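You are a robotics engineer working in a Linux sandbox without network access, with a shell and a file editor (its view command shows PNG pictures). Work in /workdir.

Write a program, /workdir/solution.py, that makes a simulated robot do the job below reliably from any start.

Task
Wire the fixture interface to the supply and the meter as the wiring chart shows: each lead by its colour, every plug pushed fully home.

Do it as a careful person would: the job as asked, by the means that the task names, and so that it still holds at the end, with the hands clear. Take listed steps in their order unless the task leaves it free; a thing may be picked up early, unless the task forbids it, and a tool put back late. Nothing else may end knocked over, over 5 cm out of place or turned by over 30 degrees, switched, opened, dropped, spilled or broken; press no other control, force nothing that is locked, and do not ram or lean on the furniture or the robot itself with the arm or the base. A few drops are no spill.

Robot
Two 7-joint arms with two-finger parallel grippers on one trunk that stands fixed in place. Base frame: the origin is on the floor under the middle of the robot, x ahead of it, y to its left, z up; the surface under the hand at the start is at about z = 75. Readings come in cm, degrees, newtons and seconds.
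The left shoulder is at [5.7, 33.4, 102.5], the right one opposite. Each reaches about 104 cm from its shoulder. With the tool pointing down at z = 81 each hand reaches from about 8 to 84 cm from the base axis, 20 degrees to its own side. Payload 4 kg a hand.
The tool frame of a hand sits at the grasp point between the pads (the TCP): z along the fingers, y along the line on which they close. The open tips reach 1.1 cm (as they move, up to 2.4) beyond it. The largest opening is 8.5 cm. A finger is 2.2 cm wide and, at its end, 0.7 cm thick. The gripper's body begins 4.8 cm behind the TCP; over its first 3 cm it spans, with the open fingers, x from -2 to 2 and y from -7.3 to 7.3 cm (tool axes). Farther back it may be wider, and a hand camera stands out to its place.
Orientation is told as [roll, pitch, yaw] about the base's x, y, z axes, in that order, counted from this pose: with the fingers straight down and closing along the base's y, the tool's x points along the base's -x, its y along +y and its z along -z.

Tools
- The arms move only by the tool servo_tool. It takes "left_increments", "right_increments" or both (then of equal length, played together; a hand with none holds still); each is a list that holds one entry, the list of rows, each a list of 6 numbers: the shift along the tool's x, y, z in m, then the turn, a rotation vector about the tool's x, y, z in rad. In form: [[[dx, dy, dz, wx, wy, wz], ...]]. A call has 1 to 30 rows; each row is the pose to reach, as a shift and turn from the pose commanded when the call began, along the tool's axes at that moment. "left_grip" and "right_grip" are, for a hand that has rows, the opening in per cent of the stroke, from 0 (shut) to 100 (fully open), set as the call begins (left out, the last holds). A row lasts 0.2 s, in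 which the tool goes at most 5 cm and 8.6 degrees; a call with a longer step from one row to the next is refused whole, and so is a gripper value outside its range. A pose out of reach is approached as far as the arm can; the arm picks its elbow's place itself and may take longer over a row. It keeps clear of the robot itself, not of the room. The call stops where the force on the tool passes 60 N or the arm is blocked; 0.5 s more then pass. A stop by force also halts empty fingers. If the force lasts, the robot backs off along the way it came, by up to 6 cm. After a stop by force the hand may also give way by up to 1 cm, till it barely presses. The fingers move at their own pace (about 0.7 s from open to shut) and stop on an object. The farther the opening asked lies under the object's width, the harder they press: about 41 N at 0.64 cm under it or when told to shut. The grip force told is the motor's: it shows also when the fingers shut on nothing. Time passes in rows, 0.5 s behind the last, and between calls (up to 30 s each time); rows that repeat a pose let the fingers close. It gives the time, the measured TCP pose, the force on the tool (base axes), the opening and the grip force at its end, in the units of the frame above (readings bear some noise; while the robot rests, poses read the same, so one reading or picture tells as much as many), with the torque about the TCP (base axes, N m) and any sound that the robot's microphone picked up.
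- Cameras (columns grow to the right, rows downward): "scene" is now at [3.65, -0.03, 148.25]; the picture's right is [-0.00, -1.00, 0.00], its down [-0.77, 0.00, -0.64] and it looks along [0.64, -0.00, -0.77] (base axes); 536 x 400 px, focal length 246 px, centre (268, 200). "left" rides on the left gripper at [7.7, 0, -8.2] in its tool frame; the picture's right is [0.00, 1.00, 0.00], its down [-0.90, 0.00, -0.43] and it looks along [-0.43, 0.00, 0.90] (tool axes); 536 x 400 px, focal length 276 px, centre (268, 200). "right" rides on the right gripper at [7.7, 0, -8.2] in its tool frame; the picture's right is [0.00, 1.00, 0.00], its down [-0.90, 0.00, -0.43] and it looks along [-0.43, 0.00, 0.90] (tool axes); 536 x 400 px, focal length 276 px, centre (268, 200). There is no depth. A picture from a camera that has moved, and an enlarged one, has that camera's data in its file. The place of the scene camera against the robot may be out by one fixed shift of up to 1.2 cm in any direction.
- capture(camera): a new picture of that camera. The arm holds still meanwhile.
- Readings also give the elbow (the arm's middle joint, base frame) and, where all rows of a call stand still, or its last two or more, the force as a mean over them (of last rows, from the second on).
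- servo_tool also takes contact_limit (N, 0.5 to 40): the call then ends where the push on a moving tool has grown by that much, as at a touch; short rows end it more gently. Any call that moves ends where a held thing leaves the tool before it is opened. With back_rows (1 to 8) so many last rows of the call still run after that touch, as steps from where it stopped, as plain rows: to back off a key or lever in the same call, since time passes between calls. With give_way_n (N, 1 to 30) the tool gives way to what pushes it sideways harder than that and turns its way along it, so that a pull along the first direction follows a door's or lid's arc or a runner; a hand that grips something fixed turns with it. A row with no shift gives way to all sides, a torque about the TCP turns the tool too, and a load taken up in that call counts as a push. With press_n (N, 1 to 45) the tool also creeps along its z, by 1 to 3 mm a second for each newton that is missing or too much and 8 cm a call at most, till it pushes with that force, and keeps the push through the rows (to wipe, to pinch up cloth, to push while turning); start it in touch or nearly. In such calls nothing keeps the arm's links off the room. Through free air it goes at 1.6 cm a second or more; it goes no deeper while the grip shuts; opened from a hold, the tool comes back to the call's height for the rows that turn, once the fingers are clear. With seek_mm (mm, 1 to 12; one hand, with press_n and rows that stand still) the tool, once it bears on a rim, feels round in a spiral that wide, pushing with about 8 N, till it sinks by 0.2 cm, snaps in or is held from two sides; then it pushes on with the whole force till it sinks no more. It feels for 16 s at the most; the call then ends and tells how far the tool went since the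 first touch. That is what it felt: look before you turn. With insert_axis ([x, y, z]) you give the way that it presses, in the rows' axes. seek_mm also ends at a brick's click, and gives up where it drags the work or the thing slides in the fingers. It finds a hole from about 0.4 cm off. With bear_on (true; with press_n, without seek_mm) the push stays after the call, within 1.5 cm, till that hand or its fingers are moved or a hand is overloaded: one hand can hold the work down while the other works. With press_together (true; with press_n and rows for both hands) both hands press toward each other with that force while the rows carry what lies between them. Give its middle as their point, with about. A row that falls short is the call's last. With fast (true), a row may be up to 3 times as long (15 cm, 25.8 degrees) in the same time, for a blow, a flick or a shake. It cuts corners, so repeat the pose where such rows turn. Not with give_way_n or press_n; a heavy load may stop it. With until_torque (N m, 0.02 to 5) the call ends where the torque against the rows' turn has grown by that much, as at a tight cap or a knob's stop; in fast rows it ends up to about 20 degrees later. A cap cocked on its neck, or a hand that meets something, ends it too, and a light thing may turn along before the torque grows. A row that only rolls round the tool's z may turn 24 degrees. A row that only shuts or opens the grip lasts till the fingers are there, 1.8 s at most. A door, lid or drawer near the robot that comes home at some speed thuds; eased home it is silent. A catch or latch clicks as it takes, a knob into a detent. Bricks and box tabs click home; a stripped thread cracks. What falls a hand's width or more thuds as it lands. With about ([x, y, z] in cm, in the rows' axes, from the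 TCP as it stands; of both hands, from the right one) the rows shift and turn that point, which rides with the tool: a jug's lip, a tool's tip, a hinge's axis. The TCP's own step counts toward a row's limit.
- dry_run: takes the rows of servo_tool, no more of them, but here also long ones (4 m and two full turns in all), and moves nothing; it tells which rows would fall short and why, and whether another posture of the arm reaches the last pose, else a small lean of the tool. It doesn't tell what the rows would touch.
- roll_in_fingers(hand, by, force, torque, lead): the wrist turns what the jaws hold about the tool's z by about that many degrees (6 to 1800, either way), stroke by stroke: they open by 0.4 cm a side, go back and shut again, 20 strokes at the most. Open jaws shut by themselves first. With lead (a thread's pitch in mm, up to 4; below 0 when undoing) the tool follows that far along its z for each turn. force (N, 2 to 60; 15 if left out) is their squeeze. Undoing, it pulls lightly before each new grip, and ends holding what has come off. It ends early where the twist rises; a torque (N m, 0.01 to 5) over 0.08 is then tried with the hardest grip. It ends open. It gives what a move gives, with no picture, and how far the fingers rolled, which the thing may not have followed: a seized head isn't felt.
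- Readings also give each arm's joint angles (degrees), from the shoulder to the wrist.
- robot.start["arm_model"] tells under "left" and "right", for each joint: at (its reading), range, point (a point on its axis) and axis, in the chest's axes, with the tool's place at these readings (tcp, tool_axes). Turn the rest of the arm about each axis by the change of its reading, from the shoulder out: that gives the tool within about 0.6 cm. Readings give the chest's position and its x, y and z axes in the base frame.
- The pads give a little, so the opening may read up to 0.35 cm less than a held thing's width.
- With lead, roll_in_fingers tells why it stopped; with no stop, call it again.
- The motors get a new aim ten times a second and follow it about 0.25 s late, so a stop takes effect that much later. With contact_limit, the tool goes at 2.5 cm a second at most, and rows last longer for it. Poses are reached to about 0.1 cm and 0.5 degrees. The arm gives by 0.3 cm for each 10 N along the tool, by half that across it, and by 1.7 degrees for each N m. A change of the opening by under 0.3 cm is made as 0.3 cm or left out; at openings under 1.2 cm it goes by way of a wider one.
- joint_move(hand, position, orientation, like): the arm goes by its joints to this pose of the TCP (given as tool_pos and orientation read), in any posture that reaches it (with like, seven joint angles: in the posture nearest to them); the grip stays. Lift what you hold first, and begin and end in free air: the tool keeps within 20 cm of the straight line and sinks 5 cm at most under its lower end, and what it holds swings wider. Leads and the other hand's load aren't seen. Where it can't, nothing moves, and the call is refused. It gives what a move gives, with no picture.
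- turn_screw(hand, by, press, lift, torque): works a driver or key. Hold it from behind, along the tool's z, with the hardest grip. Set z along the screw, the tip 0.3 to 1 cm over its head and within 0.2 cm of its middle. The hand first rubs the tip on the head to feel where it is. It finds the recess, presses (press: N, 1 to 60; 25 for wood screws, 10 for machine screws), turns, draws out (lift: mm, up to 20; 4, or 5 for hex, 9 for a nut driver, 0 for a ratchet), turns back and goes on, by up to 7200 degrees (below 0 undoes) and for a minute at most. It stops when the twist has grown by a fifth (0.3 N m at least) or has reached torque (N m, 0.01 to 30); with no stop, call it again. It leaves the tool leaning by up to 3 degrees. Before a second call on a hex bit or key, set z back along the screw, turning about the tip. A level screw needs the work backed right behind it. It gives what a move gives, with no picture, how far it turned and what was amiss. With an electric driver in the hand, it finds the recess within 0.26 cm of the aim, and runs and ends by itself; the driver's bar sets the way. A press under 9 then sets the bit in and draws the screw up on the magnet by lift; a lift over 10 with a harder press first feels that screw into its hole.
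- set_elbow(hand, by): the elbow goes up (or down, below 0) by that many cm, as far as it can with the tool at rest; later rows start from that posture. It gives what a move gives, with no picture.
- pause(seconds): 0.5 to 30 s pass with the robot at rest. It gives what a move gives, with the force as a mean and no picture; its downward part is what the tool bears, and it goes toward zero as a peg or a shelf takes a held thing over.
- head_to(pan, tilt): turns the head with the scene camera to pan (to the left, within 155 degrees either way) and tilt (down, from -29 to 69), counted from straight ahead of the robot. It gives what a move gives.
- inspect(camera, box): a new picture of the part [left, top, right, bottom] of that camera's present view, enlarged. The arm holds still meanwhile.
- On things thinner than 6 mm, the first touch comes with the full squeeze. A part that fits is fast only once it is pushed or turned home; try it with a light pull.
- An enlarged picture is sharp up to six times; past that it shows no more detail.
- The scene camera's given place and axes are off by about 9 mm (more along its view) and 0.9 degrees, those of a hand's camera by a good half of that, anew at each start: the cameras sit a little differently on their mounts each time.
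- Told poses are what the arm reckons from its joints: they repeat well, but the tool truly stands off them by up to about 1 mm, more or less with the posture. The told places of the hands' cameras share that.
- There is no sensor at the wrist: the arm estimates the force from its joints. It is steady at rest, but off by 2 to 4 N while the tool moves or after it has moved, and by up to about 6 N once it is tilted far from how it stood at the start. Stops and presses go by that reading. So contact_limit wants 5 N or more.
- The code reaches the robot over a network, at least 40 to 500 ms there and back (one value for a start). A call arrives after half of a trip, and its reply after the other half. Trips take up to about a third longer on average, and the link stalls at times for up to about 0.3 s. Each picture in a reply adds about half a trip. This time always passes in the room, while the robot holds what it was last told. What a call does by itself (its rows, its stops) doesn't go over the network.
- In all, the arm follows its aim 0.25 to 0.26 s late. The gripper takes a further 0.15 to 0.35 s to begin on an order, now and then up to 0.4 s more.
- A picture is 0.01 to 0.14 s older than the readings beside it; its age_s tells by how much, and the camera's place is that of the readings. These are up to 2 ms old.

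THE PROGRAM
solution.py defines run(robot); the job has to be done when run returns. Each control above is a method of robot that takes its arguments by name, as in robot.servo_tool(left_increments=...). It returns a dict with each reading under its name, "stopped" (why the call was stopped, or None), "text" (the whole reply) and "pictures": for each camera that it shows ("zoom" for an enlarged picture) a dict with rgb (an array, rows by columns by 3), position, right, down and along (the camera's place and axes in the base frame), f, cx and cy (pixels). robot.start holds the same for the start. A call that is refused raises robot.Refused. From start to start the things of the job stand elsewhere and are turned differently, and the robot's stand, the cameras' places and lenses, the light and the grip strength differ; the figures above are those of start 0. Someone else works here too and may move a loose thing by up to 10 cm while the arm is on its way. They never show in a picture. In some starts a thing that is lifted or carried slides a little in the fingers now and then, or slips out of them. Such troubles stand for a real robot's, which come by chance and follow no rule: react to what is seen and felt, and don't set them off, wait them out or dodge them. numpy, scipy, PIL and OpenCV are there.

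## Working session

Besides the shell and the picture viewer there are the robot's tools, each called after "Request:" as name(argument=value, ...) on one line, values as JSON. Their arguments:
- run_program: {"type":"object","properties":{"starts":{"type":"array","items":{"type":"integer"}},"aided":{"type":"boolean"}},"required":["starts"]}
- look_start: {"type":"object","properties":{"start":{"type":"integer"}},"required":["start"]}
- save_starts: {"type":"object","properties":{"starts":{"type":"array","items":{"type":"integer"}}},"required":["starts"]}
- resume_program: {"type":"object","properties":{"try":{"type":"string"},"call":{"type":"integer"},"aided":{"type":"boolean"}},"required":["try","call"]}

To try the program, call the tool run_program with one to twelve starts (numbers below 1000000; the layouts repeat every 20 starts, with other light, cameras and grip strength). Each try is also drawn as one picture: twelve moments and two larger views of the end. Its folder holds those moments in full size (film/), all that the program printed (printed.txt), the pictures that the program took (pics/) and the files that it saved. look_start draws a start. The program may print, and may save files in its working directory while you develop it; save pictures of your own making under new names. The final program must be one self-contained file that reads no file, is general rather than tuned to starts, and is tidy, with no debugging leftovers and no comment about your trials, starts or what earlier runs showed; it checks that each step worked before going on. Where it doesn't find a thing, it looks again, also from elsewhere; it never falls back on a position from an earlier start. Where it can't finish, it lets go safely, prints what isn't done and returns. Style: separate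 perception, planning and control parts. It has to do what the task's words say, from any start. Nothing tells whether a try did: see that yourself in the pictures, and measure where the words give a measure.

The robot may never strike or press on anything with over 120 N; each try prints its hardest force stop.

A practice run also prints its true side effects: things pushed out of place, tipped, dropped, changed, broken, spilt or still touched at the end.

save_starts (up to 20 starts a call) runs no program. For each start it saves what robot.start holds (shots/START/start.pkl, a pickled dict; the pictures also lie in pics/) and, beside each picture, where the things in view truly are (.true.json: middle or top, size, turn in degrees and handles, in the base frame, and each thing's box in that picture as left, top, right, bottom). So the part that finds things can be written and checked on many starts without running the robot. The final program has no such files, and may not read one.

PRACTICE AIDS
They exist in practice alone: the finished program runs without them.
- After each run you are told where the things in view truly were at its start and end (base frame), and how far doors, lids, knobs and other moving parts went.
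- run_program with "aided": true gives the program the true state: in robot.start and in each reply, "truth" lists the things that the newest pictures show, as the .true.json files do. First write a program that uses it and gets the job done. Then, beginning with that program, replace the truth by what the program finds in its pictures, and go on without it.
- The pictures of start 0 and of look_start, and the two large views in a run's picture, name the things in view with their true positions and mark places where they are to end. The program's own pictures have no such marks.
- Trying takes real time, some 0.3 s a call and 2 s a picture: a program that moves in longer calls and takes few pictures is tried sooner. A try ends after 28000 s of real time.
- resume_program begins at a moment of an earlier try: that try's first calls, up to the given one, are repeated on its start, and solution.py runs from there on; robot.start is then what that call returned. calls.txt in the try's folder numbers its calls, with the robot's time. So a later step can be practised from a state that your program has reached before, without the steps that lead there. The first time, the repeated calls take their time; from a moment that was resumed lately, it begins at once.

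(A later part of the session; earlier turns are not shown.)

```bash
cd /workdir && cat parts/p30_plugs.py parts/p40_chart.py
```

```text
# ============================================================================
# Perception: plugs. A plug's frame sits in the middle of its body, z along the pin.
# ============================================================================

def ramp(value, none, full):
    return np.clip((value - none) / (full - none), 0.0, 1.0)


def likeness(rgb, colour, grey):
    """How much each pixel looks like a lead of this colour (0 to 1); `grey` is the bench's brightness."""
    hue, saturation, value = np.moveaxis(cv2.cvtColor(rgb.astype(np.float32) / 255, cv2.COLOR_RGB2HSV), -1, 0)
    if colour == "black":
        return ramp(value / grey, 0.72, 0.5) * ramp(saturation * value, 0.17, 0.1)
    if colour == "white":
        return ramp(value, min(1.02 * grey, 0.8), min(1.2 * grey, 0.92)) * ramp(saturation, 0.24, 0.14)
    middle, spread = HUES[colour]
    return ramp(np.abs(wrap(hue - middle)), 1.4 * spread, 0.8 * spread) * ramp(saturation, 0.2, 0.36) \
        * ramp(value, 0.06, 0.12)


def bench_grey(view):
    """The brightness of the bench, or of what else is plain and grey in a picture."""
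    brightest, darkest = view.rgb[::4, ::4].max(-1) / 255, view.rgb[::4, ::4].min(-1) / 255
    plain = brightest[(brightest > 0.33) & (darkest > 0.75 * brightest)]
    return float(np.median(plain)) if plain.size else 0.55


def find_blobs(view, colour, point, most=8):
    """Pixels of the patches of this colour that are about as large as a plug at `point`."""
    scale = min(1.0, 8 * view.pixel_size(point))
    match = cv2.resize(likeness(view.rgb, colour, bench_grey(view)), None, fx=scale, fy=scale,
                       interpolation=cv2.INTER_AREA)
    per_cm = scale / view.pixel_size(point)
    score = cv2.GaussianBlur(match, (0, 0), 0.5 * per_cm) - cv2.GaussianBlur(match, (0, 0), 2.0 * per_cm)
    peaks = np.argwhere((score == ndimage.maximum_filter(score, int(2 * per_cm))) & (score > 0.3))
    return (peaks[np.argsort(-score[tuple(peaks.T)])[:most], ::-1] + 0.5) / scale - 0.5


@dataclass
class Block:
    pose: Pose
    half: np.ndarray

    def hides(self, eye, points, beyond=False):
        """Which lines of sight to the points cross the block on their way (with `beyond`: anywhere)."""
        start = self.pose.to_tool(eye)
        way = self.pose.to_tool(points) - start
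        way = np.where(np.abs(way) < 1e-9, 1e-9, way)
        one, other = (-self.half - start) / way, (self.half - start) / way
        enters, leaves = np.minimum(one, other).max(-1), np.maximum(one, other).min(-1)
        return (enters < leaves) & (beyond | (enters < 1))

    def distance(self, points):
        return np.linalg.norm(np.maximum(np.abs(self.pose.to_tool(points)) - self.half, 0), axis=-1)


def block(pose, middle, half):
    return Block(pose.nudged([*middle, 0, 0, 0]), np.asarray(half, float))


def finger_blocks(tool, width):
    """The two finger tips of a hand, with a small margin."""
    return [block(tool, [0, side * (width / 2 + 0.45), -0.5], [PAD_HALF_WIDTH + 0.1, 0.42, PAD_TIP + 0.6])
            for side in (1, -1)]


def outline_samples():
    """Balls whose rims can lie on a plug's outline: centre, the line they sit on, their side, radius, part."""
    inner = np.array([BODY_WIDTH, BODY_WIDTH, BODY_LENGTH]) / 2 - BODY_ROUNDING
    x, y, z = axes = np.eye(3)
    samples = []
    for along, first, second in ((0, 1, 2), (1, 2, 0), (2, 0, 1)):
        for a, b, share in product((1, -1), (1, -1), np.linspace(-0.9, 0.9, 12 if along == 2 else 6)):
            sides = a * axes[first], b * axes[second]
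            samples.append(((sides[0] + sides[1] + share * axes[along]) * inner, axes[along], sides,
                            BODY_ROUNDING, BODY))
    for side in (x, -x):
        for share in np.linspace(0.2, 0.85, 4):
            samples.append((-z * (BODY_LENGTH / 2 + share * BOOT_LENGTH), z, (side, side),
                            np.interp(share, [0, 1], BOOT_RADII), BOOT))
        for share in np.linspace(0.15, 0.75, 6):
            samples.append((z * (BODY_LENGTH / 2 + share * PIN_LENGTH), z, (side, side), PIN_RADIUS, PIN))
    return [np.array(column) for column in zip(*samples)]


BODY, BOOT, PIN = range(3)
OUTLINE = outline_samples()


def outline(plug, view, hiding):
    """Points of a plug's outline as the view would show it, their outward normals and their parts."""
    centres, lines, sides, radii, parts = OUTLINE
    normals = unit(np.cross(lines, centres - plug.to_tool(view.at)))
    facing = np.einsum("kij,kj->ki", sides, normals)
    outward = np.where(facing[:, 0] >= 0, 1.0, -1.0)
    normals = (normals * outward[:, None]) @ plug.axes.T
    points = plug.to_base(centres) + normals * radii[:, None]
    body = block(plug, [0, 0, 0], np.array([BODY_WIDTH, BODY_WIDTH, BODY_LENGTH]) / 2)
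    ends = [block(plug, [0, 0, TIP[2] / 2], [0.26, 0.26, TIP[2] / 2]), block(plug, [0, 0, -2], [0.4, 0.4, 1])]
    merged = np.where(parts == BODY, np.any([end.hides(view.at, points, True) for end in ends], axis=0),
                      body.hides(view.at, points, True))
    seen = (facing[:, 1] * outward >= 0) & ~merged & view.shows(points)
    for obstacle in hiding:
        seen &= ~obstacle.hides(view.at, points)
    return points[seen], normals[seen], parts[seen]


def find_edges(view, colour, grey, points, normals, parts, reach):
    """For each outline point: how far out along its normal the plug's edge lies, and how clear it is."""
    step = max(0.02, 0.5 * view.pixel_size(points[0]))
    count = int(np.ceil(2 * reach / step))
    offsets = np.arange(-count - 4, count + 5) * step
    strip = view.sample(points[:, None] + normals[:, None] * offsets[:, None])
    match = likeness(strip, colour, grey)
    if colour == "white":
        match = np.maximum(match, 0.6 * likeness(strip, colour, 0.6 * grey))
    inside, outside = (match[:, :-8] + match[:, 1:-7]) / 2, (match[:, 8:] + match[:, 7:-1]) / 2
    roots = ndimage.gaussian_filter1d(np.sqrt(strip + 8), 0.8, axis=1)
    change = np.linalg.norm(roots[:, 5:-3] - roots[:, 3:-5], axis=-1)
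    clear = change ** 2 / (change ** 2 + 0.8) * np.where(parts[:, None] == PIN, 0.5, inside * (1 - 0.7 * outside))
    offsets = offsets[4:-4]
    favour = clear * change ** 0.5 * np.exp(-0.5 * (offsets / reach) ** 2)
    best, rows = np.clip(favour.argmax(1), 1, len(offsets) - 2), np.arange(len(points))
    near = best[:, None] + [-1, 0, 1]
    weights = favour[rows[:, None], near] ** 2 + 1e-12
    return (weights * offsets[near]).sum(1) / weights.sum(1), clear[rows, best]


@dataclass
class Sighting:
    """A plug's pose, and the share of its outline that the pictures bear out."""
    pose: Pose
    quality: float


def fit_plug(views, colour, guess, spread, hiding=(), start=None, reaches=(0.4, 0.3, 0.2, 0.15, 0.1, 0.07)):
    """Fits a plug's outline to the views. `spread` tells how far (cm, degrees; plug's axes) the guess may be off."""
    spread = np.r_[spread[:3], np.radians(spread[3:]), np.full(3 * len(views), VIEW_DISAGREEMENT)]
    greys = [bench_grey(view) for view in views]
    state = np.r_[np.zeros(6) if start is None else start, np.zeros(3 * len(views))]
    quality = 0.0
    for reach in reaches:
        plug = guess.nudged(state[:6])
        slopes, misses, clears = [], [], []
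        for k, view in enumerate(views):
            points, normals, parts = outline(plug.shifted(state[6 + 3 * k:9 + 3 * k]), view, hiding)
            if len(points):
                miss, clear = find_edges(view, colour, greys[k], points, normals, parts, reach)
                slope = np.zeros((len(points), len(state)))
                slope[:, :3], slope[:, 3:6] = normals @ guess.axes, np.cross(points - plug.at, normals) @ plug.axes
                slope[:, 6 + 3 * k:9 + 3 * k] = normals
                slopes.append(slope), misses.append(miss), clears.append(clear)
        if not slopes:
            return Sighting(plug, 0.0)
        slope, miss, clear = np.vstack(slopes), np.concatenate(misses), np.concatenate(clears)
        step = np.zeros(len(state))
        for tolerance in (reach, reach / 2, reach / 3):
            weights = clear / (1 + ((miss - slope @ step) / tolerance) ** 2) / EDGE_NOISE ** 2
            step = np.linalg.solve(slope.T @ (slope * weights[:, None]) + np.diag(spread ** -2),
                                   slope.T @ (weights * miss) - state / spread ** 2)
        state = state + step
        tolerance = max(0.06, max(view.pixel_size(plug.at) for view in views))
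        quality = float(np.mean(ramp(clear, 0.05, 0.3) * np.exp(-0.5 * ((miss - slope @ step) / tolerance) ** 2)))
    return Sighting(guess.nudged(state[:6]), quality)


def best_of(sightings):
    return max(sightings, key=lambda sighting: sighting.quality, default=Sighting(None, 0.0))


def find_lying(view, colour, height):
    """The plugs of this colour that lie on a level surface in the view, the clearest first."""
    found = []
    for pixel in find_blobs(view, colour, view.on_plane(view.size / 2, UP * height)):
        point = view.on_plane(pixel, UP * (height + BODY_WIDTH / 2))
        found.append(best_of(fit_plug([view], colour, Pose(point, axes_from(level(azimuth), UP)), LYING_SPREAD)
                             for azimuth in range(0, 360, 30)))
    return sorted(found, key=lambda sighting: -sighting.quality)


def find_hanging(view, colour, expected):
    """The plug of this colour that hangs pin down near `expected`."""
    found = []
    for pixel, rise, azimuth in product(find_blobs(view, colour, expected, 4), (-3, 0, 3), (0, 30, 60)):
        point = view.on_plane(pixel, expected + UP * rise)
        if np.linalg.norm((point - expected)[:2]) < 10:
            found.append(fit_plug([view], colour, Pose(point, axes_from(-UP, level(azimuth))), HANGING_SPREAD))
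    return best_of(found)


def find_held(views, colour, tool, width, hold):
    """The plug in a hand's fingers, which may have slid and turned since it lay at `hold`."""
    roll = np.arccos(np.clip((width + 0.03 - 2 * BODY_ROUNDING) / (BODY_WIDTH - 2 * BODY_ROUNDING) / 2 ** 0.5, 0, 1))
    roll = np.pi / 4 - roll if width > BODY_WIDTH + 0.1 else 0.0
    flat = tool.carrying(Pose(hold.at * [1, 0, 1], axes_from(hold.axes[:, 2] * [1, 0, 1], [1, 0, 0])))
    return best_of(fit_plug(views, colour, flat.nudged([0, 0, 0, 0, 0, sign * roll]), HELD_SPREAD,
                            finger_blocks(tool, width), np.r_[across, 0, along, 0, 0, 0])
                   for sign in ((1, -1) if roll else (0,)) for across, along in product((-0.5, 0, 0.5), repeat=2))


def find_seated(view, colour, socket, heading, hiding=()):
    """The plug that stands in a socket."""
    home = Pose(socket + UP * BODY_LENGTH / 2, axes_from(-UP, level(heading)))
    return best_of(fit_plug([view], colour, home.nudged([0, 0, 0, 0, 0, np.radians(roll)]), SEATED_SPREAD, hiding,
                            np.r_[0, 0, -proud, 0, 0, 0]) for proud, roll in product((0, 0.6), (0, 30, 60)))


def crowding(view, colour, plug):
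    """The share of the room for the fingers, beside a lying plug, that other leads take up."""
    room = plane_grid(plug.at - plug.axes[:, 2] * 0.6 - UP * 0.3, (2.0, 2.3), 0.1, plug.axes[:, 2], plug.axes[:, 1])
    rgb, grey = view.sample(room), bench_grey(view)
    return float(np.mean(np.max([likeness(rgb, other, grey) for other in COLOURS
                                 if other not in (colour, "black")], axis=0) > 0.7))


# ============================================================================
# Perception: the wiring chart
# ============================================================================

@dataclass
class Lead:
    """One line of the chart: the lead's colour, its instrument, and its socket there and on the interface."""
    colour: str
    instrument: str
    instrument_socket: int
    interface_socket: int


def chart_frame(rows):
    """About where the chart's diagram stands: x up the chart, y to its left."""
    interface = rows["interface"]
    foot = np.mean([rows[box].middle for box in INSTRUMENT_SIDES], axis=0) + interface.back * CHART_BEHIND
    upward = UP * np.cos(np.radians(CHART_LEAN)) + interface.back * np.sin(np.radians(CHART_LEAN))
    return Pose(foot - UP * BOX_HEIGHT + upward * 21.5, axes_from(np.cross(upward, interface.left), upward))


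def find_dots(image, grid, step):
    """Discs with a dark outline: rows of x, y, z, match."""
    light = np.log(image.mean(-1) + 10)

    def round_about(radius):
        return np.array([ndimage.shift(light, level(azimuth)[:2] * radius / step, order=1, mode="nearest")
                         for azimuth in range(0, 360, 20)])

    rim = np.minimum(round_about(DOT_RADIUS - 0.1), round_about(DOT_RADIUS))
    darker = np.percentile(round_about(DOT_RADIUS + 0.25) - rim, 25, axis=0)
    match = np.minimum(darker, 0.3 + 0.1 * darker) - round_about(DOT_RADIUS - 0.3).std(0)
    return peaks_of(cv2.GaussianBlur(match, (0, 0), 0.7) + 0.5, 0.52, grid, step)


def read_chart(view, frame, step=0.08):
    """The leads that the chart's diagram shows, from the colours of the dots at their two ends; or None."""
    grid = plane_grid([0, 0, 0], (11, 24), step)
    rows = find_rows(find_dots(view.sample(frame.to_base(grid)), grid, step))
    if rows is None:
        return None
    patch = plane_grid([0, 0, 0], (0.2, 0.2), 0.1).reshape(1, -1, 3)
    dots = {box: np.median(view.sample(frame.to_base(row.sockets()[:, None] + patch)), axis=1)[None]
            for box, row in rows.items()}
    paper = np.percentile(view.sample(frame.to_base(grid)).max(-1), 70) / 255

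    def places(rgb):
        """For each colour the dot that has it, or None if a colour is missing."""
        match = np.vstack([likeness(rgb, colour, 0.6 * paper) for colour in COLOURS])
        match[COLOURS.index("white")] *= ramp(rgb.max(-1)[0] / 255, 0.6 * paper, 0.95 * paper)
        chosen = linear_sum_assignment(match, maximize=True)
        return chosen[1] if match[chosen].min() > 0.4 else None

    ends = [(box, socket) for box in INSTRUMENT_SIDES for socket in range(SOCKET_COUNTS[box])]
    upper, lower = places(np.hstack([dots[box] for box in INSTRUMENT_SIDES])), places(dots["interface"])
    if upper is None or lower is None:
        return None
    return [Lead(colour, *ends[end], int(socket)) for colour, end, socket in zip(COLOURS, upper, lower)]
```

```bash
cd /workdir && cat parts/p50_planning.py parts/p60_control.py
```

```text
# ============================================================================
# Planning. Azimuths are those for a lead on the left; `side` mirrors them for the right.
# ============================================================================

HAND_SHAPE = np.array([[x, y, z] for xs, ys, z in [
    ((-1.1, 1.1), (-2.0, 2.0), 2.3), ((-1.3, 1.3), (-3.2, 3.2), -0.5), ((-2, 2), (-5.5, 0, 5.5), -4.8),
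    ((-4, 4, 7, 10), (-3, 3), -7), ((-4, 4, 10), (-4, 4), -11), ((-5, 5), (-5, 5), -20)]
    for x in xs for y in ys])


@dataclass
class Bench:
    """Where the boxes stand, and the places that follow from it."""
    rows: dict

    @property
    def interface(self):
        return self.rows["interface"]

    @property
    def height(self):
        return self.interface.middle[2] - BOX_HEIGHT

    @property
    def middle(self):
        return np.mean([self.interface.middle, np.mean([self.rows[box].middle for box in INSTRUMENT_SIDES], 0)], 0)

    def obstacles(self):
        """The boxes, the plugs that may stand on them, and the chart."""
        blocks = [block(chart_frame(self.rows), [-5, 0, -5], [16, 21, 5])]
        for box, row in self.rows.items():
            frame = Pose(row.middle, axes_from(UP, row.back))
            behind, half_depth = (0.0, 4.2) if box == "interface" else (2.0, 5.7)
            half_row = (row.count - 1) * SOCKET_PITCH / 2
            blocks.append(block(frame, [behind, 0, -BOX_HEIGHT / 2], [half_depth, half_row + 2.9, BOX_HEIGHT / 2]))
            blocks.append(block(frame, [0, 0, 3], [1, half_row + 1, 3]))
        return blocks

    def beside(self, side, across, back):
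        """A point of the bench top, counted from the middle of the interface."""
        row = self.interface
        return row.middle + row.left * side * across + row.back * back - UP * BOX_HEIGHT

    def hanging_place(self, side):
        """Where a lead's free plug is let hang: over open bench, in reach of both hands."""
        return self.beside(side, 25, np.clip(52 - self.interface.middle[0], -4, 6)) + UP * 11


def working_order(leads):
    """Each instrument from its inner socket outward, so that the hand at work leans over empty sockets only."""
    return sorted(leads, key=lambda lead: (-INSTRUMENT_SIDES[lead.instrument],
                                           -INSTRUMENT_SIDES[lead.instrument] * lead.instrument_socket))


def waiting_stance(hand, azimuth, across=38):
    return stance([44, hand.side * across, 110], hand.side * azimuth)


@dataclass
class Pick:
    """A way to take a lying plug by its sides: the camera toward the pin or turned from it, pitched and rolled."""
    turn: float
    pitch: float
    roll: float

    @property
    def cost(self):
        """Only the flat grip from behind leaves the plug ready for its socket."""
        ready = not self.turn and self.pitch >= 46
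        return (52 - self.pitch) / 30 + abs(self.roll) / 5 if ready else 3 + self.turn / 180 + abs(self.roll) / 4

    def tool(self, plug, height):
        azimuth = azimuth_of(plug.axes[:, 2]) + self.turn
        tool = stance([0, 0, 0], azimuth, -self.pitch, self.roll)
        lowest = tool.to_base(list(product((-PAD_HALF_WIDTH, PAD_HALF_WIDTH), (-1.7, 1.7), [PAD_TIP])))[:, 2].min()
        at = plug.at - level(azimuth) * 2.03 * np.sin(np.radians(self.pitch))
        at[2] = max(height, plug.at[2] - BODY_WIDTH / 2) + 0.12 - lowest
        sideways = level(azimuth + 90)
        return tool.shifted(at + sideways * ((plug.at - at) @ tool.axes[:, 1]) / (sideways @ tool.axes[:, 1]))


def ranked_picks(bench, hand, plugs, penalties):
    """Plugs, and the ways to take them that are in reach and clear of the boxes; the best first."""
    obstacles, options = bench.obstacles(), []
    for (plug, penalty), *angles in product(zip(plugs, penalties), (0, 180), (52, 46, 30, 15, 0), (0, 6, -6, 12, -12)):
        pick = Pick(*angles)
        tool = pick.tool(plug, bench.height)
        room = min(obstacle.distance(tool.to_base(HAND_SHAPE)).min() for obstacle in obstacles)
        spare = SHOULDER_TO_WRIST - hand.stretch(tool)
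        if room > 0.3 and spare > 1.0 and hand.seam_distance(tool) > 15:
            options.append((pick.cost + penalty + 0.3 / room + 0.3 / spare, plug, pick))
    return [option[1:] for option in sorted(options, key=lambda option: option[0])]


def slant_of(hold):
    """The angle between a held plug and the fingers: the hand leans by that much when the pin points down."""
    return float(np.degrees(np.arctan2(hold.axes[0, 2], hold.axes[2, 2])))


def ready_for_socket(hold):
    """Whether a held plug can be pushed home: firmly gripped, at a fit slant, standing out from the finger tips."""
    slant = np.radians(slant_of(hold))
    along, across = hold.at @ hold.axes[:, 2], hold.at @ [-np.cos(slant), 0, np.sin(slant)]
    finger_tips = PAD_TIP * np.cos(slant) + PAD_HALF_WIDTH * np.sin(slant) - 0.2
    return 27 < slant_of(hold) < 47 and 0.4 < across < 2.25 and finger_tips + 0.15 < along + BODY_LENGTH / 2 < 3.9


def holding(hold, azimuth, point, part=np.zeros(3)):
    """The tool pose that has the held plug pin down, or as nearly as is handy, with this part of it at a point."""
    tool = stance([0, 0, 0], azimuth, np.clip(slant_of(hold), 25, 50))
    return tool.shifted(point - tool.carrying(hold).to_base(part))


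def dangling(hold, azimuth, lean, place):
    """The tool pose from which the other plug of the held lead hangs at a place."""
    tool = stance([0, 0, 0], azimuth, lean)
    plug = tool.carrying(hold)
    boot = plug.to_base([0, 0, -BODY_LENGTH / 2 - BOOT_LENGTH])
    return tool.shifted(place + UP * HANG_DOWN + level(azimuth_of(plug.axes[:, 2])) * HANG_OUT - boot)


def catching(hand, plug, usual, leeway=20):
    """The tool pose that takes a hanging plug, by its flat sides as far as the hand may turn from `usual`."""
    square = np.clip((azimuth_of(plug.axes[:, 0]) - usual + 45) % 90 - 45, -leeway, leeway)
    tools = [stance(plug.at + UP * 1.6 + level(azimuth) * 1.4, azimuth, 40)
             for azimuth in sorted(usual + np.linspace(-leeway, leeway, 9) + 0.0, key=lambda a: abs(a - usual - square))]
    return next((tool for tool in tools if hand.stretch(tool) < SHOULDER_TO_WRIST - 1.5), min(tools, key=hand.stretch))


def backed_off(tool, out, up=0.0):
    """A tool pose moved level toward the side that the hand leans to, and up."""
    return tool.shifted(level(stance_angles(tool)[0]) * out * np.sign(stance_angles(tool)[1]) + UP * up)


# ============================================================================
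# Control: hands and cameras
# ============================================================================

class Hand:
    """One arm: its readings, the pose it was last told, and how the plug lies in its fingers."""

    def __init__(self, name, side):
        self.name, self.side = name, side
        self.shoulder = SHOULDER * [1, side, 1]
        self.pose = self.aim = self.hold = None
        self.width, self.force = STROKE, np.zeros(3)

    def note(self, reply):
        if f"{self.name}_tool_pos" in reply:
            turn = Rotation.from_euler("xyz", reply[f"{self.name}_orientation"], degrees=True).as_matrix()
            self.pose = Pose(np.array(reply[f"{self.name}_tool_pos"], float), turn * [-1, 1, -1])
            self.width = float(reply[f"{self.name}_width"])
            self.force = np.array(reply[f"{self.name}_force"], float)

    def seam(self, pose):
        """The azimuth of the camera (mirrored for the right hand) that the last joint can't turn it through."""
        return 140 + self.side * azimuth_of(pose.at - self.shoulder)

    def seam_distance(self, pose):
        return abs(wrap(self.side * stance_angles(pose)[0] - self.seam(pose)))

    def numbers(self, pose):
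        """Place, azimuth, lean and roll; the azimuth is counted the way round that the last joint can go."""
        (azimuth, lean, roll), seam = stance_angles(pose), self.seam(pose)
        return np.r_[pose.at, self.side * ((self.side * azimuth - seam) % 360 + seam), lean, roll]

    def stretch(self, pose):
        """How far the wrist would be from the shoulder."""
        return float(np.linalg.norm(pose.to_base([0, 0, -WRIST_TO_TOOL]) - self.shoulder))

    def within_reach(self, pose, spare=1.5):
        """The pose, drawn toward the shoulder as far as the arm's length asks for."""
        wrist = pose.to_base([0, 0, -WRIST_TO_TOOL]) - self.shoulder
        allowed = np.sqrt(max((SHOULDER_TO_WRIST - spare) ** 2 - wrist[2] ** 2, 0))
        return pose.shifted(-level(azimuth_of(wrist)) * max(0.0, np.hypot(*wrist[:2]) - allowed))

    def way(self, start, goal, shares):
        """Poses at these shares of the way from one pose to another."""
        a, b = self.numbers(start), self.numbers(goal)
        return [self.within_reach(stance(n[:3], *n[3:]), 0.7) for n in a + np.outer(shares, b - a)]

    def rows_needed(self, goal):
        change = self.numbers(goal) - self.numbers(self.aim)
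        return max(np.linalg.norm(change[:3]) / ROW_CM, np.linalg.norm(change[3:]) / ROW_DEGREES)

    def rows(self, poses):
        steps = [self.aim.seeing(pose) for pose in poses]
        return [[np.r_[step.at / 100, Rotation.from_matrix(step.axes).as_rotvec()].tolist() for step in steps]]


def eased_shares(full_rows):
    """Shares of a way, row by row, that begin and end gently."""
    count = int(np.ceil(full_rows)) + 2
    middles = np.arange(count) + 0.5
    speeds = np.minimum(1.0, np.minimum(middles, count - middles) / 2)
    return np.cumsum(speeds) / speeds.sum() if count > 3 else np.array([0.5, 1.0])


class Machine:
    """The robot's controls, in terms of poses and views."""

    def __init__(self, robot):
        self.robot = robot
        self.left, self.right = Hand("left", 1), Hand("right", -1)
        self.hands = {"left": self.left, "right": self.right}
        self.mounts = {camera: np.zeros(6) for camera in ("scene", "left", "right")}
        self.note(robot.start)
        self.whole = {camera: View(robot.start["pictures"][camera]) for camera in self.mounts}
        self.camera_in_tool = {name: hand.pose.seeing(self.whole[name].told) for name, hand in self.hands.items()}
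        for hand in self.hands.values():
            hand.aim = hand.pose

    def note(self, reply):
        for hand in self.hands.values():
            hand.note(reply)
        return reply

    def servo(self, poses, openings=(), **options):
        """One call that takes each hand through its list of poses."""
        for hand, way in poses.items():
            options[f"{hand.name}_increments"] = hand.rows(way)
        for hand, opening in dict(openings).items():
            options[f"{hand.name}_grip"] = 100 * opening / STROKE
        reply = self.note(self.robot.servo_tool(**options))
        for hand in self.hands.values():
            hand.aim = poses[hand][-1] if hand in poses else hand.aim
            if reply["stopped"] or "press_n" in options and hand in poses or hand.pose.gap(hand.aim)[0] > 1.0:
                hand.aim = hand.pose
        return reply

    def check_holds(self):
        lost = [hand for hand in self.hands.values() if hand.hold and hand.width < 0.6 * BODY_WIDTH]
        for hand in lost:
            hand.hold = None
        if lost:
            raise Setback("a plug slipped out of the fingers")

    def move(self, goals, pace=1.0, openings=(), **options):
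        """Takes the hands to their goals together, and checks that they are there and still hold their plugs."""
        starts = {hand: hand.aim for hand in goals}
        length = max(hand.rows_needed(goal) for hand, goal in goals.items()) / pace
        calls = max(1, int(np.ceil(length / (ROWS_PER_CALL - 3))))
        for call in range(calls):
            shares = (call + np.r_[eased_shares(length / calls), 1.0]) / calls
            ways = {hand: hand.way(starts[hand], goal, shares) for hand, goal in goals.items()}
            reply = self.servo(ways, openings, **options)
            self.check_holds()
            if reply["stopped"]:
                raise Setback("a move was stopped: " + reply["stopped"])
            for hand, way in ways.items():
                distance, angle = hand.pose.gap(way[-1])
                if distance > 1.0 or angle > 4.0:
                    hand.aim = hand.pose
                    raise Setback(f"the {hand.name} hand can't get to where it was sent")

    def reaches(self, hand, goals):
        """Whether the arm could go through these poses."""
        poses = [pose for start, goal in zip([hand.aim, *goals], goals)
                 for pose in hand.way(start, goal, np.linspace(0.125, 1, 8))]
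        return "fall short" not in self.robot.dry_run(**{f"{hand.name}_increments": hand.rows(poses)})["text"]

    def press_down(self, hand, force, feel_mm):
        """Feels for the hole under the held plug and pushes it in; tells whether it was heard to snap home."""
        reply = self.servo({hand: [hand.aim] * 5}, press_n=force, seek_mm=feel_mm,
                           insert_axis=(hand.aim.axes.T @ -UP).tolist())
        self.check_holds()
        return "snap" in reply["text"]

    def set_fingers(self, openings):
        self.servo({hand: [hand.aim] * 3 for hand in openings}, openings)

    def wait(self, seconds):
        self.note(self.robot.pause(seconds=seconds))
        self.check_holds()

    def turn_head(self, pan, tilt):
        self.note(self.robot.head_to(pan=pan, tilt=tilt))
        self.capture("scene")

    def camera(self, name):
        """The whole view of a camera as it stands now, without a new picture."""
        view = copy(self.whole[name])
        if name in self.hands:
            view.told = self.hands[name].pose.carrying(self.camera_in_tool[name])
        return view.remount(self.mounts[name])

    def viewing(self, hand, point, azimuth, lean, distance):
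        """The tool pose from which the hand's camera looks straight at a point."""
        tool = stance([0, 0, 0], azimuth, lean)
        camera = tool.carrying(self.camera_in_tool[hand.name])
        return hand.within_reach(tool.shifted(point - camera.to_base([0, 0, distance])))

    def capture(self, name):
        self.whole[name] = View(self.note(self.robot.capture(camera=name))["pictures"][name], self.mounts[name])
        return self.whole[name]

    def look(self, name, point, radius):
        """An enlarged picture of what lies within `radius` of a point."""
        view = self.camera(name)
        half = np.minimum(view.size / view.size[1] * max(radius / view.pixel_size(point), 34), view.size / 2)
        middle = np.clip(view.project(point), half, view.size - half)
        box = [int(edge) for edge in np.r_[middle - half, middle + half]]
        return View(self.note(self.robot.inspect(camera=name, box=box))["pictures"]["zoom"], self.mounts[name])
```

```bash
cd /workdir && cat parts/p70_job.py; cat dev/build.sh dev/log.py dev/trace.py dev/brief.sh dev/sh.sh
```

```text
# ============================================================================
# The job
# ============================================================================

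def find_boxes(machine):
    """The socket rows as the scene camera shows them."""
    machine.move({hand: waiting_stance(hand, 230) for hand in machine.hands.values()})
    for (pan, tilt), radius in product(((0, 50), (0, 58), (20, 50), (-20, 50)), (22, 16)):
        machine.turn_head(pan, tilt)
        for ahead, across in ((0, 0), (0, 14), (0, -14), (-14, 0), (14, 0)):
            point = level(pan) * (58 + ahead) + level(pan + 90) * across + UP * (BENCH_GUESS + BOX_HEIGHT)
            rows = find_rows(find_rings(machine.look("scene", point, radius), point, (30, 36), 0.08))
            if rows:
                return rows
    raise Setback("the sockets of the interface, the supply and the meter weren't found")


def survey(machine):
    """Measures the socket rows with all cameras, which also tells how each camera sits on its mount."""
    rows = find_boxes(machine)
    view = machine.look("scene", Bench(rows).middle, 16)
    sightings = [("scene", view, *match_sockets(view, all_sockets(rows), 1.0))]
    for hand in machine.hands.values():
        slack = 3.2
        for azimuth, lean, across in ((200, -5, 0), (195, 28, 5), (275, -30, 4), (390, -18, 6), (450, 15, 6)):
            bench = Bench(rows)
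            point = bench.middle + bench.interface.left * hand.side * across - bench.interface.back
            machine.move({hand: machine.viewing(hand, point, hand.side * azimuth, lean, 28)})
            view = machine.capture(hand.name)
            indices, pixels = match_sockets(view, all_sockets(rows), slack)
            if len(indices) >= 8:
                sightings.append((hand.name, view, indices, pixels))
                rows, machine.mounts, miss = adjust(rows, machine.mounts, sightings)
                slack = 1.6
        machine.move({hand: waiting_stance(hand, 450)})
        machine.move({hand: waiting_stance(hand, 270)})
        if sum(camera == hand.name for camera, *_ in sightings) < 3 or miss > 0.08:
            raise Setback(f"the {hand.name} camera's views of the sockets don't agree")
    return Bench(rows)


def read_wiring(machine, bench):
    frame = chart_frame(bench.rows)
    for radius, rise, nearer in product((15, 12, 19), (0, 4, -4), (0, 5, -5)):
        tried = frame.nudged([rise, 0, nearer, 0, 0, 0])
        leads = read_chart(machine.look("scene", tried.at, radius), tried)
        if leads:
            return leads
    raise Setback("the wiring chart couldn't be read")


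class Patching:
    """Puts in one lead. The hand on its side (near) serves the instrument, the other (far) the interface."""

    def __init__(self, machine, bench, lead):
        self.machine, self.bench, self.colour = machine, bench, lead.colour
        self.side = side = INSTRUMENT_SIDES[lead.instrument]
        self.near, self.far = (machine.left, machine.right)[::side]
        self.hands = (self.far, self.near)
        instrument = bench.rows[lead.instrument]
        self.sockets = {self.near: instrument.sockets()[lead.instrument_socket],
                        self.far: bench.interface.sockets()[lead.interface_socket]}
        self.azimuths = {self.near: instrument.heading + side * 90, self.far: bench.interface.heading + 180}
        self.place = bench.hanging_place(side)
        self.tried_plugs = []

    def run(self, attempts=12):
        """Goes on from whatever the hands hold; tells whether both plugs are home."""
        troubled = False
        for _ in range(attempts):
            try:
                if troubled:
                    self.regroup()
                if self.advance():
                    return True
                troubled = False
            except Setback as setback:
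                print(f"{self.colour} lead: {setback}")
                troubled = True
        return False

    def holders(self):
        return [hand for hand in self.hands if hand.hold]

    def advance(self):
        if not self.holders():
            self.pick_up()
        if len(self.holders()) == 1:
            self.hoist(*self.holders())
            self.catch(self.far if self.near.hold else self.near)
        self.measure_holds()
        for hand in self.hands[::-1]:
            if not ready_for_socket(hand.hold):
                self.let_hang(hand)
                self.catch(hand)
                return False
        self.plug_in()
        return True

    # --- from the bench into one hand

    def stand_by(self, hands):
        """Takes empty hands up and aside; they turn only there, upright."""
        goals = {hand: waiting_stance(hand, *((270, 38) if hand is self.near else (200, 25))) for hand in hands}
        turning = {hand: stance(goal.at, stance_angles(hand.aim)[0]) for hand, goal in goals.items()
                   if hand.side * hand.numbers(hand.aim)[3] > 330}
        if turning:
            self.machine.move(goals | turning)
        if any(hand.aim.gap(goal) > (0.5, 0) or hand.aim.gap(goal)[1] > 2 for hand, goal in goals.items()):
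            self.machine.move(goals)

    def search(self):
        """A view of the lead's plugs on the bench, and their poses."""
        machine, bench = self.machine, self.bench
        scene = [("scene", 33, 6, 20), ("scene", 33, 20, 13), ("scene", 33, -6, 13), ("scene", 48, 6, 18),
                 ("scene", 12, -6, 16)]
        own = [(self.near.name, across, back, 25) for across, back in ((30, -5), (30, 15), (45, 5), (12, -6))]
        for camera, across, back, radius in scene + own:
            point = bench.beside(self.side, across, back)
            if camera != "scene":
                machine.move({self.near: machine.viewing(self.near, point, self.side * 270, -15, 36)},
                             openings={self.near: STROKE})
            view = machine.look(camera, point, radius)
            plugs = [seen.pose for seen in find_lying(view, self.colour, bench.height) if seen.quality > SURE]
            if plugs:
                return view, plugs[:2]
        raise Setback("it isn't to be seen on the bench")

    def pick_up(self):
        machine, hand, height = self.machine, self.near, self.bench.height
        self.stand_by(self.hands)
        view, plugs = self.search()
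        penalties = [25 * crowding(view, self.colour, plug)
                     + 4 * sum(np.linalg.norm(plug.at - tried) < 1 for tried in self.tried_plugs) for plug in plugs]

        def over(rise):
            return hand.within_reach(pick.tool(plug, height).shifted(UP * rise), 1.0)

        for plug, pick in ranked_picks(self.bench, hand, plugs, penalties)[:25]:
            if machine.reaches(hand, [over(18), over(0)]):
                break
        else:
            raise Setback("its plugs can't be reached")
        self.tried_plugs.append(plug.at)
        machine.move({hand: over(18)}, openings={hand: PICK_OPENING})
        for rise in (9, 2.5):
            machine.move({hand: over(rise)})
            flat = Pose(np.r_[plug.at[:2], height + BODY_WIDTH / 2], axes_from(plug.axes[:, 2] * [1, 1, 0], UP))
            seen = fit_plug([machine.look(hand.name, plug.at, 4)], self.colour, flat, LYING_SPREAD,
                            finger_blocks(hand.pose, hand.width))
            if seen.quality < SURE:
                raise Setback("the plug isn't where it was seen")
            plug = seen.pose
        machine.move({hand: over(0)}, pace=0.2, contact_limit=12)
        self.grip(hand, plug)
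        machine.move({hand: over(8)}, pace=0.5)

    def grip(self, hand, plug):
        self.machine.set_fingers({hand: 0})
        if not 0.85 * BODY_WIDTH < hand.width < 1.5 * BODY_WIDTH:
            raise Setback("the fingers didn't close on the plug")
        hand.hold = hand.pose.seeing(plug)

    # --- the other plug, hanging, into the other hand

    def dangling_stance(self, hand):
        if hand is self.near:
            return hand.within_reach(dangling(hand.hold, self.side * 410, 0, self.place))
        return hand.within_reach(dangling(hand.hold, self.side * 225, np.clip(slant_of(hand.hold) + 40, 60, 85),
                                          self.place))

    def hoist(self, hand):
        """Lifts the lead till its other plug is clear, and takes it to the hanging place."""
        goal = self.dangling_stance(hand)
        if hand.aim.gap(goal)[0] > 1 or hand.aim.gap(goal)[1] > 3:
            azimuth, lean, _ = stance_angles(hand.aim)
            over_boxes = abs((hand.aim.at - self.bench.middle) @ self.bench.interface.left) < 18
            top = np.r_[hand.aim.at[:2], goal.at[2] + 6 * over_boxes]
            self.machine.move({hand: hand.within_reach(stance(top, azimuth, max(lean, -15)))}, pace=0.6)
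            self.machine.move({hand: goal}, pace=0.7)

    def let_hang(self, hand):
        """Lets go of a plug where it will hang from the other hand."""
        other = self.far if hand is self.near else self.near
        self.machine.move({hand: holding(hand.hold, self.catch_azimuth(hand), self.place + UP * 2),
                           other: self.dangling_stance(other)}, pace=0.6)
        hand.hold = None
        self.machine.set_fingers({hand: CATCH_OPENING})
        self.machine.move({hand: backed_off(hand.aim, 9)}, pace=0.4)

    def catch_azimuth(self, hand):
        return self.side * (445 if hand is self.near else 205)

    def watch_hanging(self, hand):
        """Looks down at the hanging plug till it is at rest; gives the last view and the plug's pose."""
        machine = self.machine
        for turn, lean in ((15, 25), (0, 10), (25, 35)):
            azimuth = self.catch_azimuth(hand) + self.side * turn * (1 if hand is self.far else -2)
            tool = machine.viewing(hand, self.place, azimuth, lean, 28)
            if hand.aim.gap(tool)[0] > 25:
                machine.move({hand: backed_off(tool, 8, 3)}, openings={hand: CATCH_OPENING})
            machine.move({hand: tool}, openings={hand: CATCH_OPENING})
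            before, misses = None, 0
            for _ in range(20):
                view = machine.look(hand.name, self.place, 8)
                seen = find_hanging(view, self.colour, self.place)
                if seen.quality < SURE:
                    before, misses = None, misses + 1
                    if misses == 4:
                        break
                elif before and np.linalg.norm(view.project(seen.pose.at) - view.project(before.at)) \
                        * view.pixel_size(before.at) < 0.1:
                    return view, seen.pose
                else:
                    before = seen.pose
                machine.wait(0.5)
        raise Setback("the other plug isn't seen to hang at rest")

    def catch(self, hand):
        machine = self.machine
        above, plug = self.watch_hanging(hand)
        machine.move({hand: backed_off(catching(hand, plug, self.catch_azimuth(hand)), 7)})
        views = [above, machine.look(hand.name, plug.at, 4.5)]
        upright = Pose(plug.at, axes_from(-UP, plug.axes[:, 0]))
        seen = best_of(fit_plug(views, self.colour, upright.shifted(unit(plug.at - above.at) * farther),
                                HANGING_SPREAD, finger_blocks(hand.pose, hand.width)) for farther in (0, -0.8, 0.8))
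        if seen.quality < SURE:
            raise Setback("the hanging plug isn't where it was seen")
        machine.move({hand: catching(hand, seen.pose, self.catch_azimuth(hand))}, pace=0.4)
        self.grip(hand, seen.pose)
        machine.move({hand: hand.aim.shifted(UP * 5)}, pace=0.4)

    # --- both plugs into their sockets

    def measure_holds(self):
        """Each hand shows its plug from the side to the other's camera; that tells how it lies in the fingers."""
        machine, row = self.machine, self.bench.interface
        middle = self.place + UP * 11
        middle[1] = np.clip(middle[1], -27, 27)
        apart = (row.back + row.left * self.side) * 3.5
        points = {self.near: middle + apart, self.far: middle - apart}
        for shown, looker in (self.hands[::-1], self.hands):
            for drop in (1.8, 3.5, 0.8):
                machine.move({hand: holding(hand.hold, self.azimuths[hand], points[hand] + UP * rise)
                              for hand, rise in ((shown, -drop), (looker, drop))}, pace=0.7)
                if not 15 < slant_of(shown.hold) < 60:
                    break
                point = shown.pose.carrying(shown.hold).at
                views = [machine.look(hand.name, point, 3.8) for hand in (looker, shown)]
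                seen = find_held(views, self.colour, shown.pose, shown.width, shown.hold)
                if seen.quality > SURE:
                    shown.hold = shown.pose.seeing(seen.pose)
                    break

    def over_sockets(self, up, out):
        return {hand: backed_off(holding(hand.hold, self.azimuths[hand], self.sockets[hand], TIP), out, up)
                for hand in self.hands}

    def push_home(self, hand):
        """Pushes the held plug into the socket under it, harder if it sticks at the socket's spring."""
        for force in (24, 30):
            if self.machine.press_down(hand, force, 6):
                return
            if hand.pose.carrying(hand.hold).to_base(TIP)[2] > self.sockets[hand][2] - 0.3:
                raise Setback("the pin didn't find its socket")
        raise Setback("the plug didn't snap home")

    def plug_in(self):
        machine = self.machine
        for up, out, pace in ((14, 3, 0.7), (1.6, 3, 0.6), (0.7, 0, 0.3)):
            machine.move(self.over_sockets(up, out), pace)
        for hand in self.hands:
            self.push_home(hand)
        for hand in self.hands:
            hand.hold = None
        machine.set_fingers({hand: RELEASE_OPENING for hand in self.hands})
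        machine.move({hand: backed_off(hand.aim, 5, 1.5) for hand in self.hands}, pace=0.3)
        for hand in self.hands:
            seen = find_seated(machine.look(hand.name, self.sockets[hand] + UP * 2, 4), self.colour,
                               self.sockets[hand], self.azimuths[hand], finger_blocks(hand.pose, hand.width))
        machine.move({hand: backed_off(hand.aim, 5, 16) for hand in self.hands}, pace=0.7)

    # --- after trouble

    def regroup(self):
        """Gets the hands up and clear, with whatever they still hold."""
        machine = self.machine
        empty = [hand for hand in self.hands if not hand.hold]
        if not empty:
            if min(hand.aim.at[2] for hand in self.hands) < self.bench.height + 12:
                for rise, pace in ((3, 0.15), (11, 0.6)):
                    machine.move({hand: hand.aim.shifted(UP * rise) for hand in self.hands}, pace)
            return
        machine.set_fingers({hand: max(hand.width, PICK_OPENING) for hand in empty})
        for hand in empty:
            if hand.aim.at[2] < self.bench.height + 30:
                out = 6 if hand.aim.at[2] > self.bench.height + 6 else 0
                machine.move({hand: backed_off(hand.aim, out, 2)}, pace=0.4)
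                machine.move({hand: hand.aim.shifted(UP * max(4, self.bench.height + 25 - hand.aim.at[2]))})
        self.stand_by(empty)


def run(robot):
    machine = Machine(robot)
    bench = survey(machine)
    for lead in working_order(read_wiring(machine, bench)):
        patching = Patching(machine, bench, lead)
        if not patching.run():
            print(f"Not done: {lead.colour}")
            return
    patching.stand_by(patching.hands)
    machine.look("scene", bench.middle + UP * 2, 13)
#!/bin/bash
# usage: build.sh [overlay files...]
cd /workdir; cat parts/p*.py "$@" > solution.py; python -m py_compile solution.py && wc -l solution.py

# ---- development overlay -------------------------------------------------
import builtins, pickle, time
np.set_printoptions(suppress=True, precision=2, linewidth=220)
def log(*a):
    with open('log.txt','a') as f: builtins.print(*a,file=f)
class Spy:
    def __init__(s,robot):
        s.r=robot; s.start=robot.start; s.Refused=robot.Refused; s.n=0; s.last=dict(robot.start); s.tag=''; s.extra=lambda:None; s.t0=time.time(); s.truth=robot.start.get('truth')
        if len(s.start.get('pictures') or {})<3: s.start=dict(s.start,pictures={c:robot.capture(camera=c)['pictures'][c] for c in('scene','left','right')})
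    def __getattr__(s,name):
        fn=getattr(s.r,name)
        def call(**kw):
            s.n+=1
            try: rep=fn(**kw)
            except s.r.Refused as e:
                log(s.n,'REFUSED',name,e); raise
            s.last.update(rep)
            if rep.get('truth') is not None: s.truth=rep['truth']
            if name in('capture','inspect'):
                pic=dict(list(rep['pictures'].values())[0]); fn_=f"{s.n:03d}_{s.tag}_{kw['camera']}"
                cv2.imwrite(fn_+'.png',pic.pop('rgb')[...,::-1])
                pickle.dump(dict(pic=pic,camera=kw['camera'],truth=rep.get('truth'),extra=s.extra(),read={k:v for k,v in s.last.items() if k not in('pictures','arm_model','truth','text')}),open(fn_+'.pkl','wb'))
                log(s.n,'PIC',fn_)
            elif name=='dry_run': log(s.n,'DRY',{k:v for k,v in rep.items() if k not in ('truth','pictures','text') and not k.startswith(('left_','right_','chest','head'))},rep['text'][:400].replace('\n',' | '))
            else:
                hs=[h for h in('left','right') if h+'_increments' in kw]
                txt=[l for l in rep['text'].split('\n') if not l.startswith(('time','left_','right_','chest','head'))]
                log(s.n,name[:5],'t',rep.get('time'),'r%d'%(time.time()-s.t0),{k:(round(v,1) if isinstance(v,float) else v) for k,v in kw.items() if 'incre' not in k and k!='insert_axis'} or '',*[f"{h[0].upper()} {rep[h+'_tool_pos']} {rep[h+'_orientation']} F{rep[h+'_force']} w{rep[h+'_width']} J{[int(j) for j in rep[h+'_joint angles']]}".replace(', ',',') for h in hs],' | '.join(txt)[:420])
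            return rep
        return call
def _trace():
    G=globals(); S={}
    def near_truth(colour,pose):
        T=[t for t in (S['spy'].truth or []) if t['name']==colour+' patch plug']
        if not T or pose is None: return ''
        t=min(T,key=lambda t:np.linalg.norm(t['centre']-pose.at)); return f"err {pose.to_base([0,0,0.29])-t['centre']} tilt {t['tilt']}"
    depth=[0]
    def wrapfit(name):
        fn=G[name]
        def w(*a,**k):
            depth[0]+=1; t=time.process_time()
            try: r=fn(*a,**k)
            finally: depth[0]-=1
            if depth[0]==0:
                for s in (r if isinstance(r,list) else [r])[:3]:
                    log('   FIT',name,a[1],'q%.2f'%s.quality,*(() if s.pose is None else (s.pose.at,'tilt %.1f az %.0f'%(angle_between(s.pose.axes[:,2],-UP),azimuth_of(s.pose.axes[:,2 if abs(s.pose.axes[2,2])<.7 else 0])),near_truth(a[1],s.pose))),'cpu %.1f'%(time.process_time()-t))
            return r
        G[name]=w
    for n in ('fit_plug','find_lying','find_hanging','find_held','find_seated'): wrapfit(n)
    def wrapm(name):
        fn=getattr(Patching,name)
        def w(self,*a,**k):
            log('>>',self.colour,name,*[getattr(x,'name','') for x in a]); old=S['spy'].tag; S['spy'].tag=self.colour+'_'+name.replace('_','')
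            try: r=fn(self,*a,**k)
            except Setback as e: log('SETBACK',name,e); raise
            finally: S['spy'].tag=old
            if name in('measure_holds','grip'): log('   HOLD',*[f"{h.name} {h.hold.at} slant {slant_of(h.hold):.1f} w {h.width} ready {ready_for_socket(h.hold)}" for h in self.holders()])
            return r
        setattr(Patching,name,w)
    for n,f in list(vars(Patching).items()):
        if n in('pick_up','search','grip','hoist','let_hang','watch_hanging','catch','measure_holds','push_home','plug_in','regroup','lay_down','reseat','drag_nearer'): wrapm(n)
    sv=G['survey']
    def survey(m):
        S['spy'].extra=lambda:dict(mounts=m.mounts,holds={h.name:(h.hold.at,h.hold.axes) for h in m.hands.values() if h.hold})
        b=sv(m); log('SURVEY',[(r.middle,round(float(r.heading),1)) for r in b.rows.values()],[(x[:3],np.degrees(x[3:])) for x in m.mounts.values()])
        pickle.dump((m.mounts,[(k,r.middle,r.heading,r.count) for k,r in b.rows.items()]),open('survey.pk','wb')); return b
    G['survey']=survey
    rp=G['ranked_picks']
    def ranked_picks(b,h,plugs,pen):
        r=rp(b,h,plugs,pen); log('   PICKS',np.round(pen,1),[(p.at[:2],k) for p,k in r[:2]]); return r
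    G['ranked_picks']=ranked_picks
    run0=G['run']
    def run(robot):
        S['spy']=Spy(robot); (G.get('dev_run') or run0)(S['spy'])
    G['run']=run
_trace()
cd /workdir; dev/sh.sh $1 | grep -E "${2:-SURVEY|>> .* (pick_up|let_hang|regroup|lay|reseat)|FIT|HOLD|PICKS|SETB|went|heard|short|stopp|REFUSED}" | sed -E 's/ J\[[^]]*\]//g; s/stopped in row . \((left|right) hand\): it sank.*/sank/; s/the (left|right) tool went since the first touch/went/; s/\{.press_n.: ([0-9]*)[^}]*\}/P\1/; s/  +/ /g'
# show the log of a run: sh.sh [run] 
cd /workdir; d=${1:-$(ls -d runs/* | sort | tail -1)}; grep -v PIC $d/log.txt | sed -E 's/\|? ?(left|right) joints allow[^]]*\]//g; s/; the commanded pose is now the measured one//' | cut -c1-${W:-300}
```

```bash
cd /workdir && ls runs/019_start0 | grep -v -E 'pkl$' | tail -20; ls runs/019_start0/film; cat runs/019_start0/printed.txt | tail -30
```

```text
352_purple_watchhanging_left.png
354_purple_watchhanging_left.png
356_purple_watchhanging_left.png
358_purple_watchhanging_left.png
360_purple_catch_left.png
365_purple_measureholds_left.png
366_purple_measureholds_right.png
368_purple_measureholds_right.png
369_purple_measureholds_left.png
377_purple_plugin_left.png
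378_purple_plugin_right.png
382__scene.png
calls.txt
film
film.png
log.txt
pics
printed.txt
solution.py
survey.pk
00_0s.png
01_28s.png
02_71s.png
03_96s.png
04_122s.png
05_175s.png
06_225s.png
07_311s.png
08_388s.png
09_480s.png
10_663s.png
11_724s.png
```

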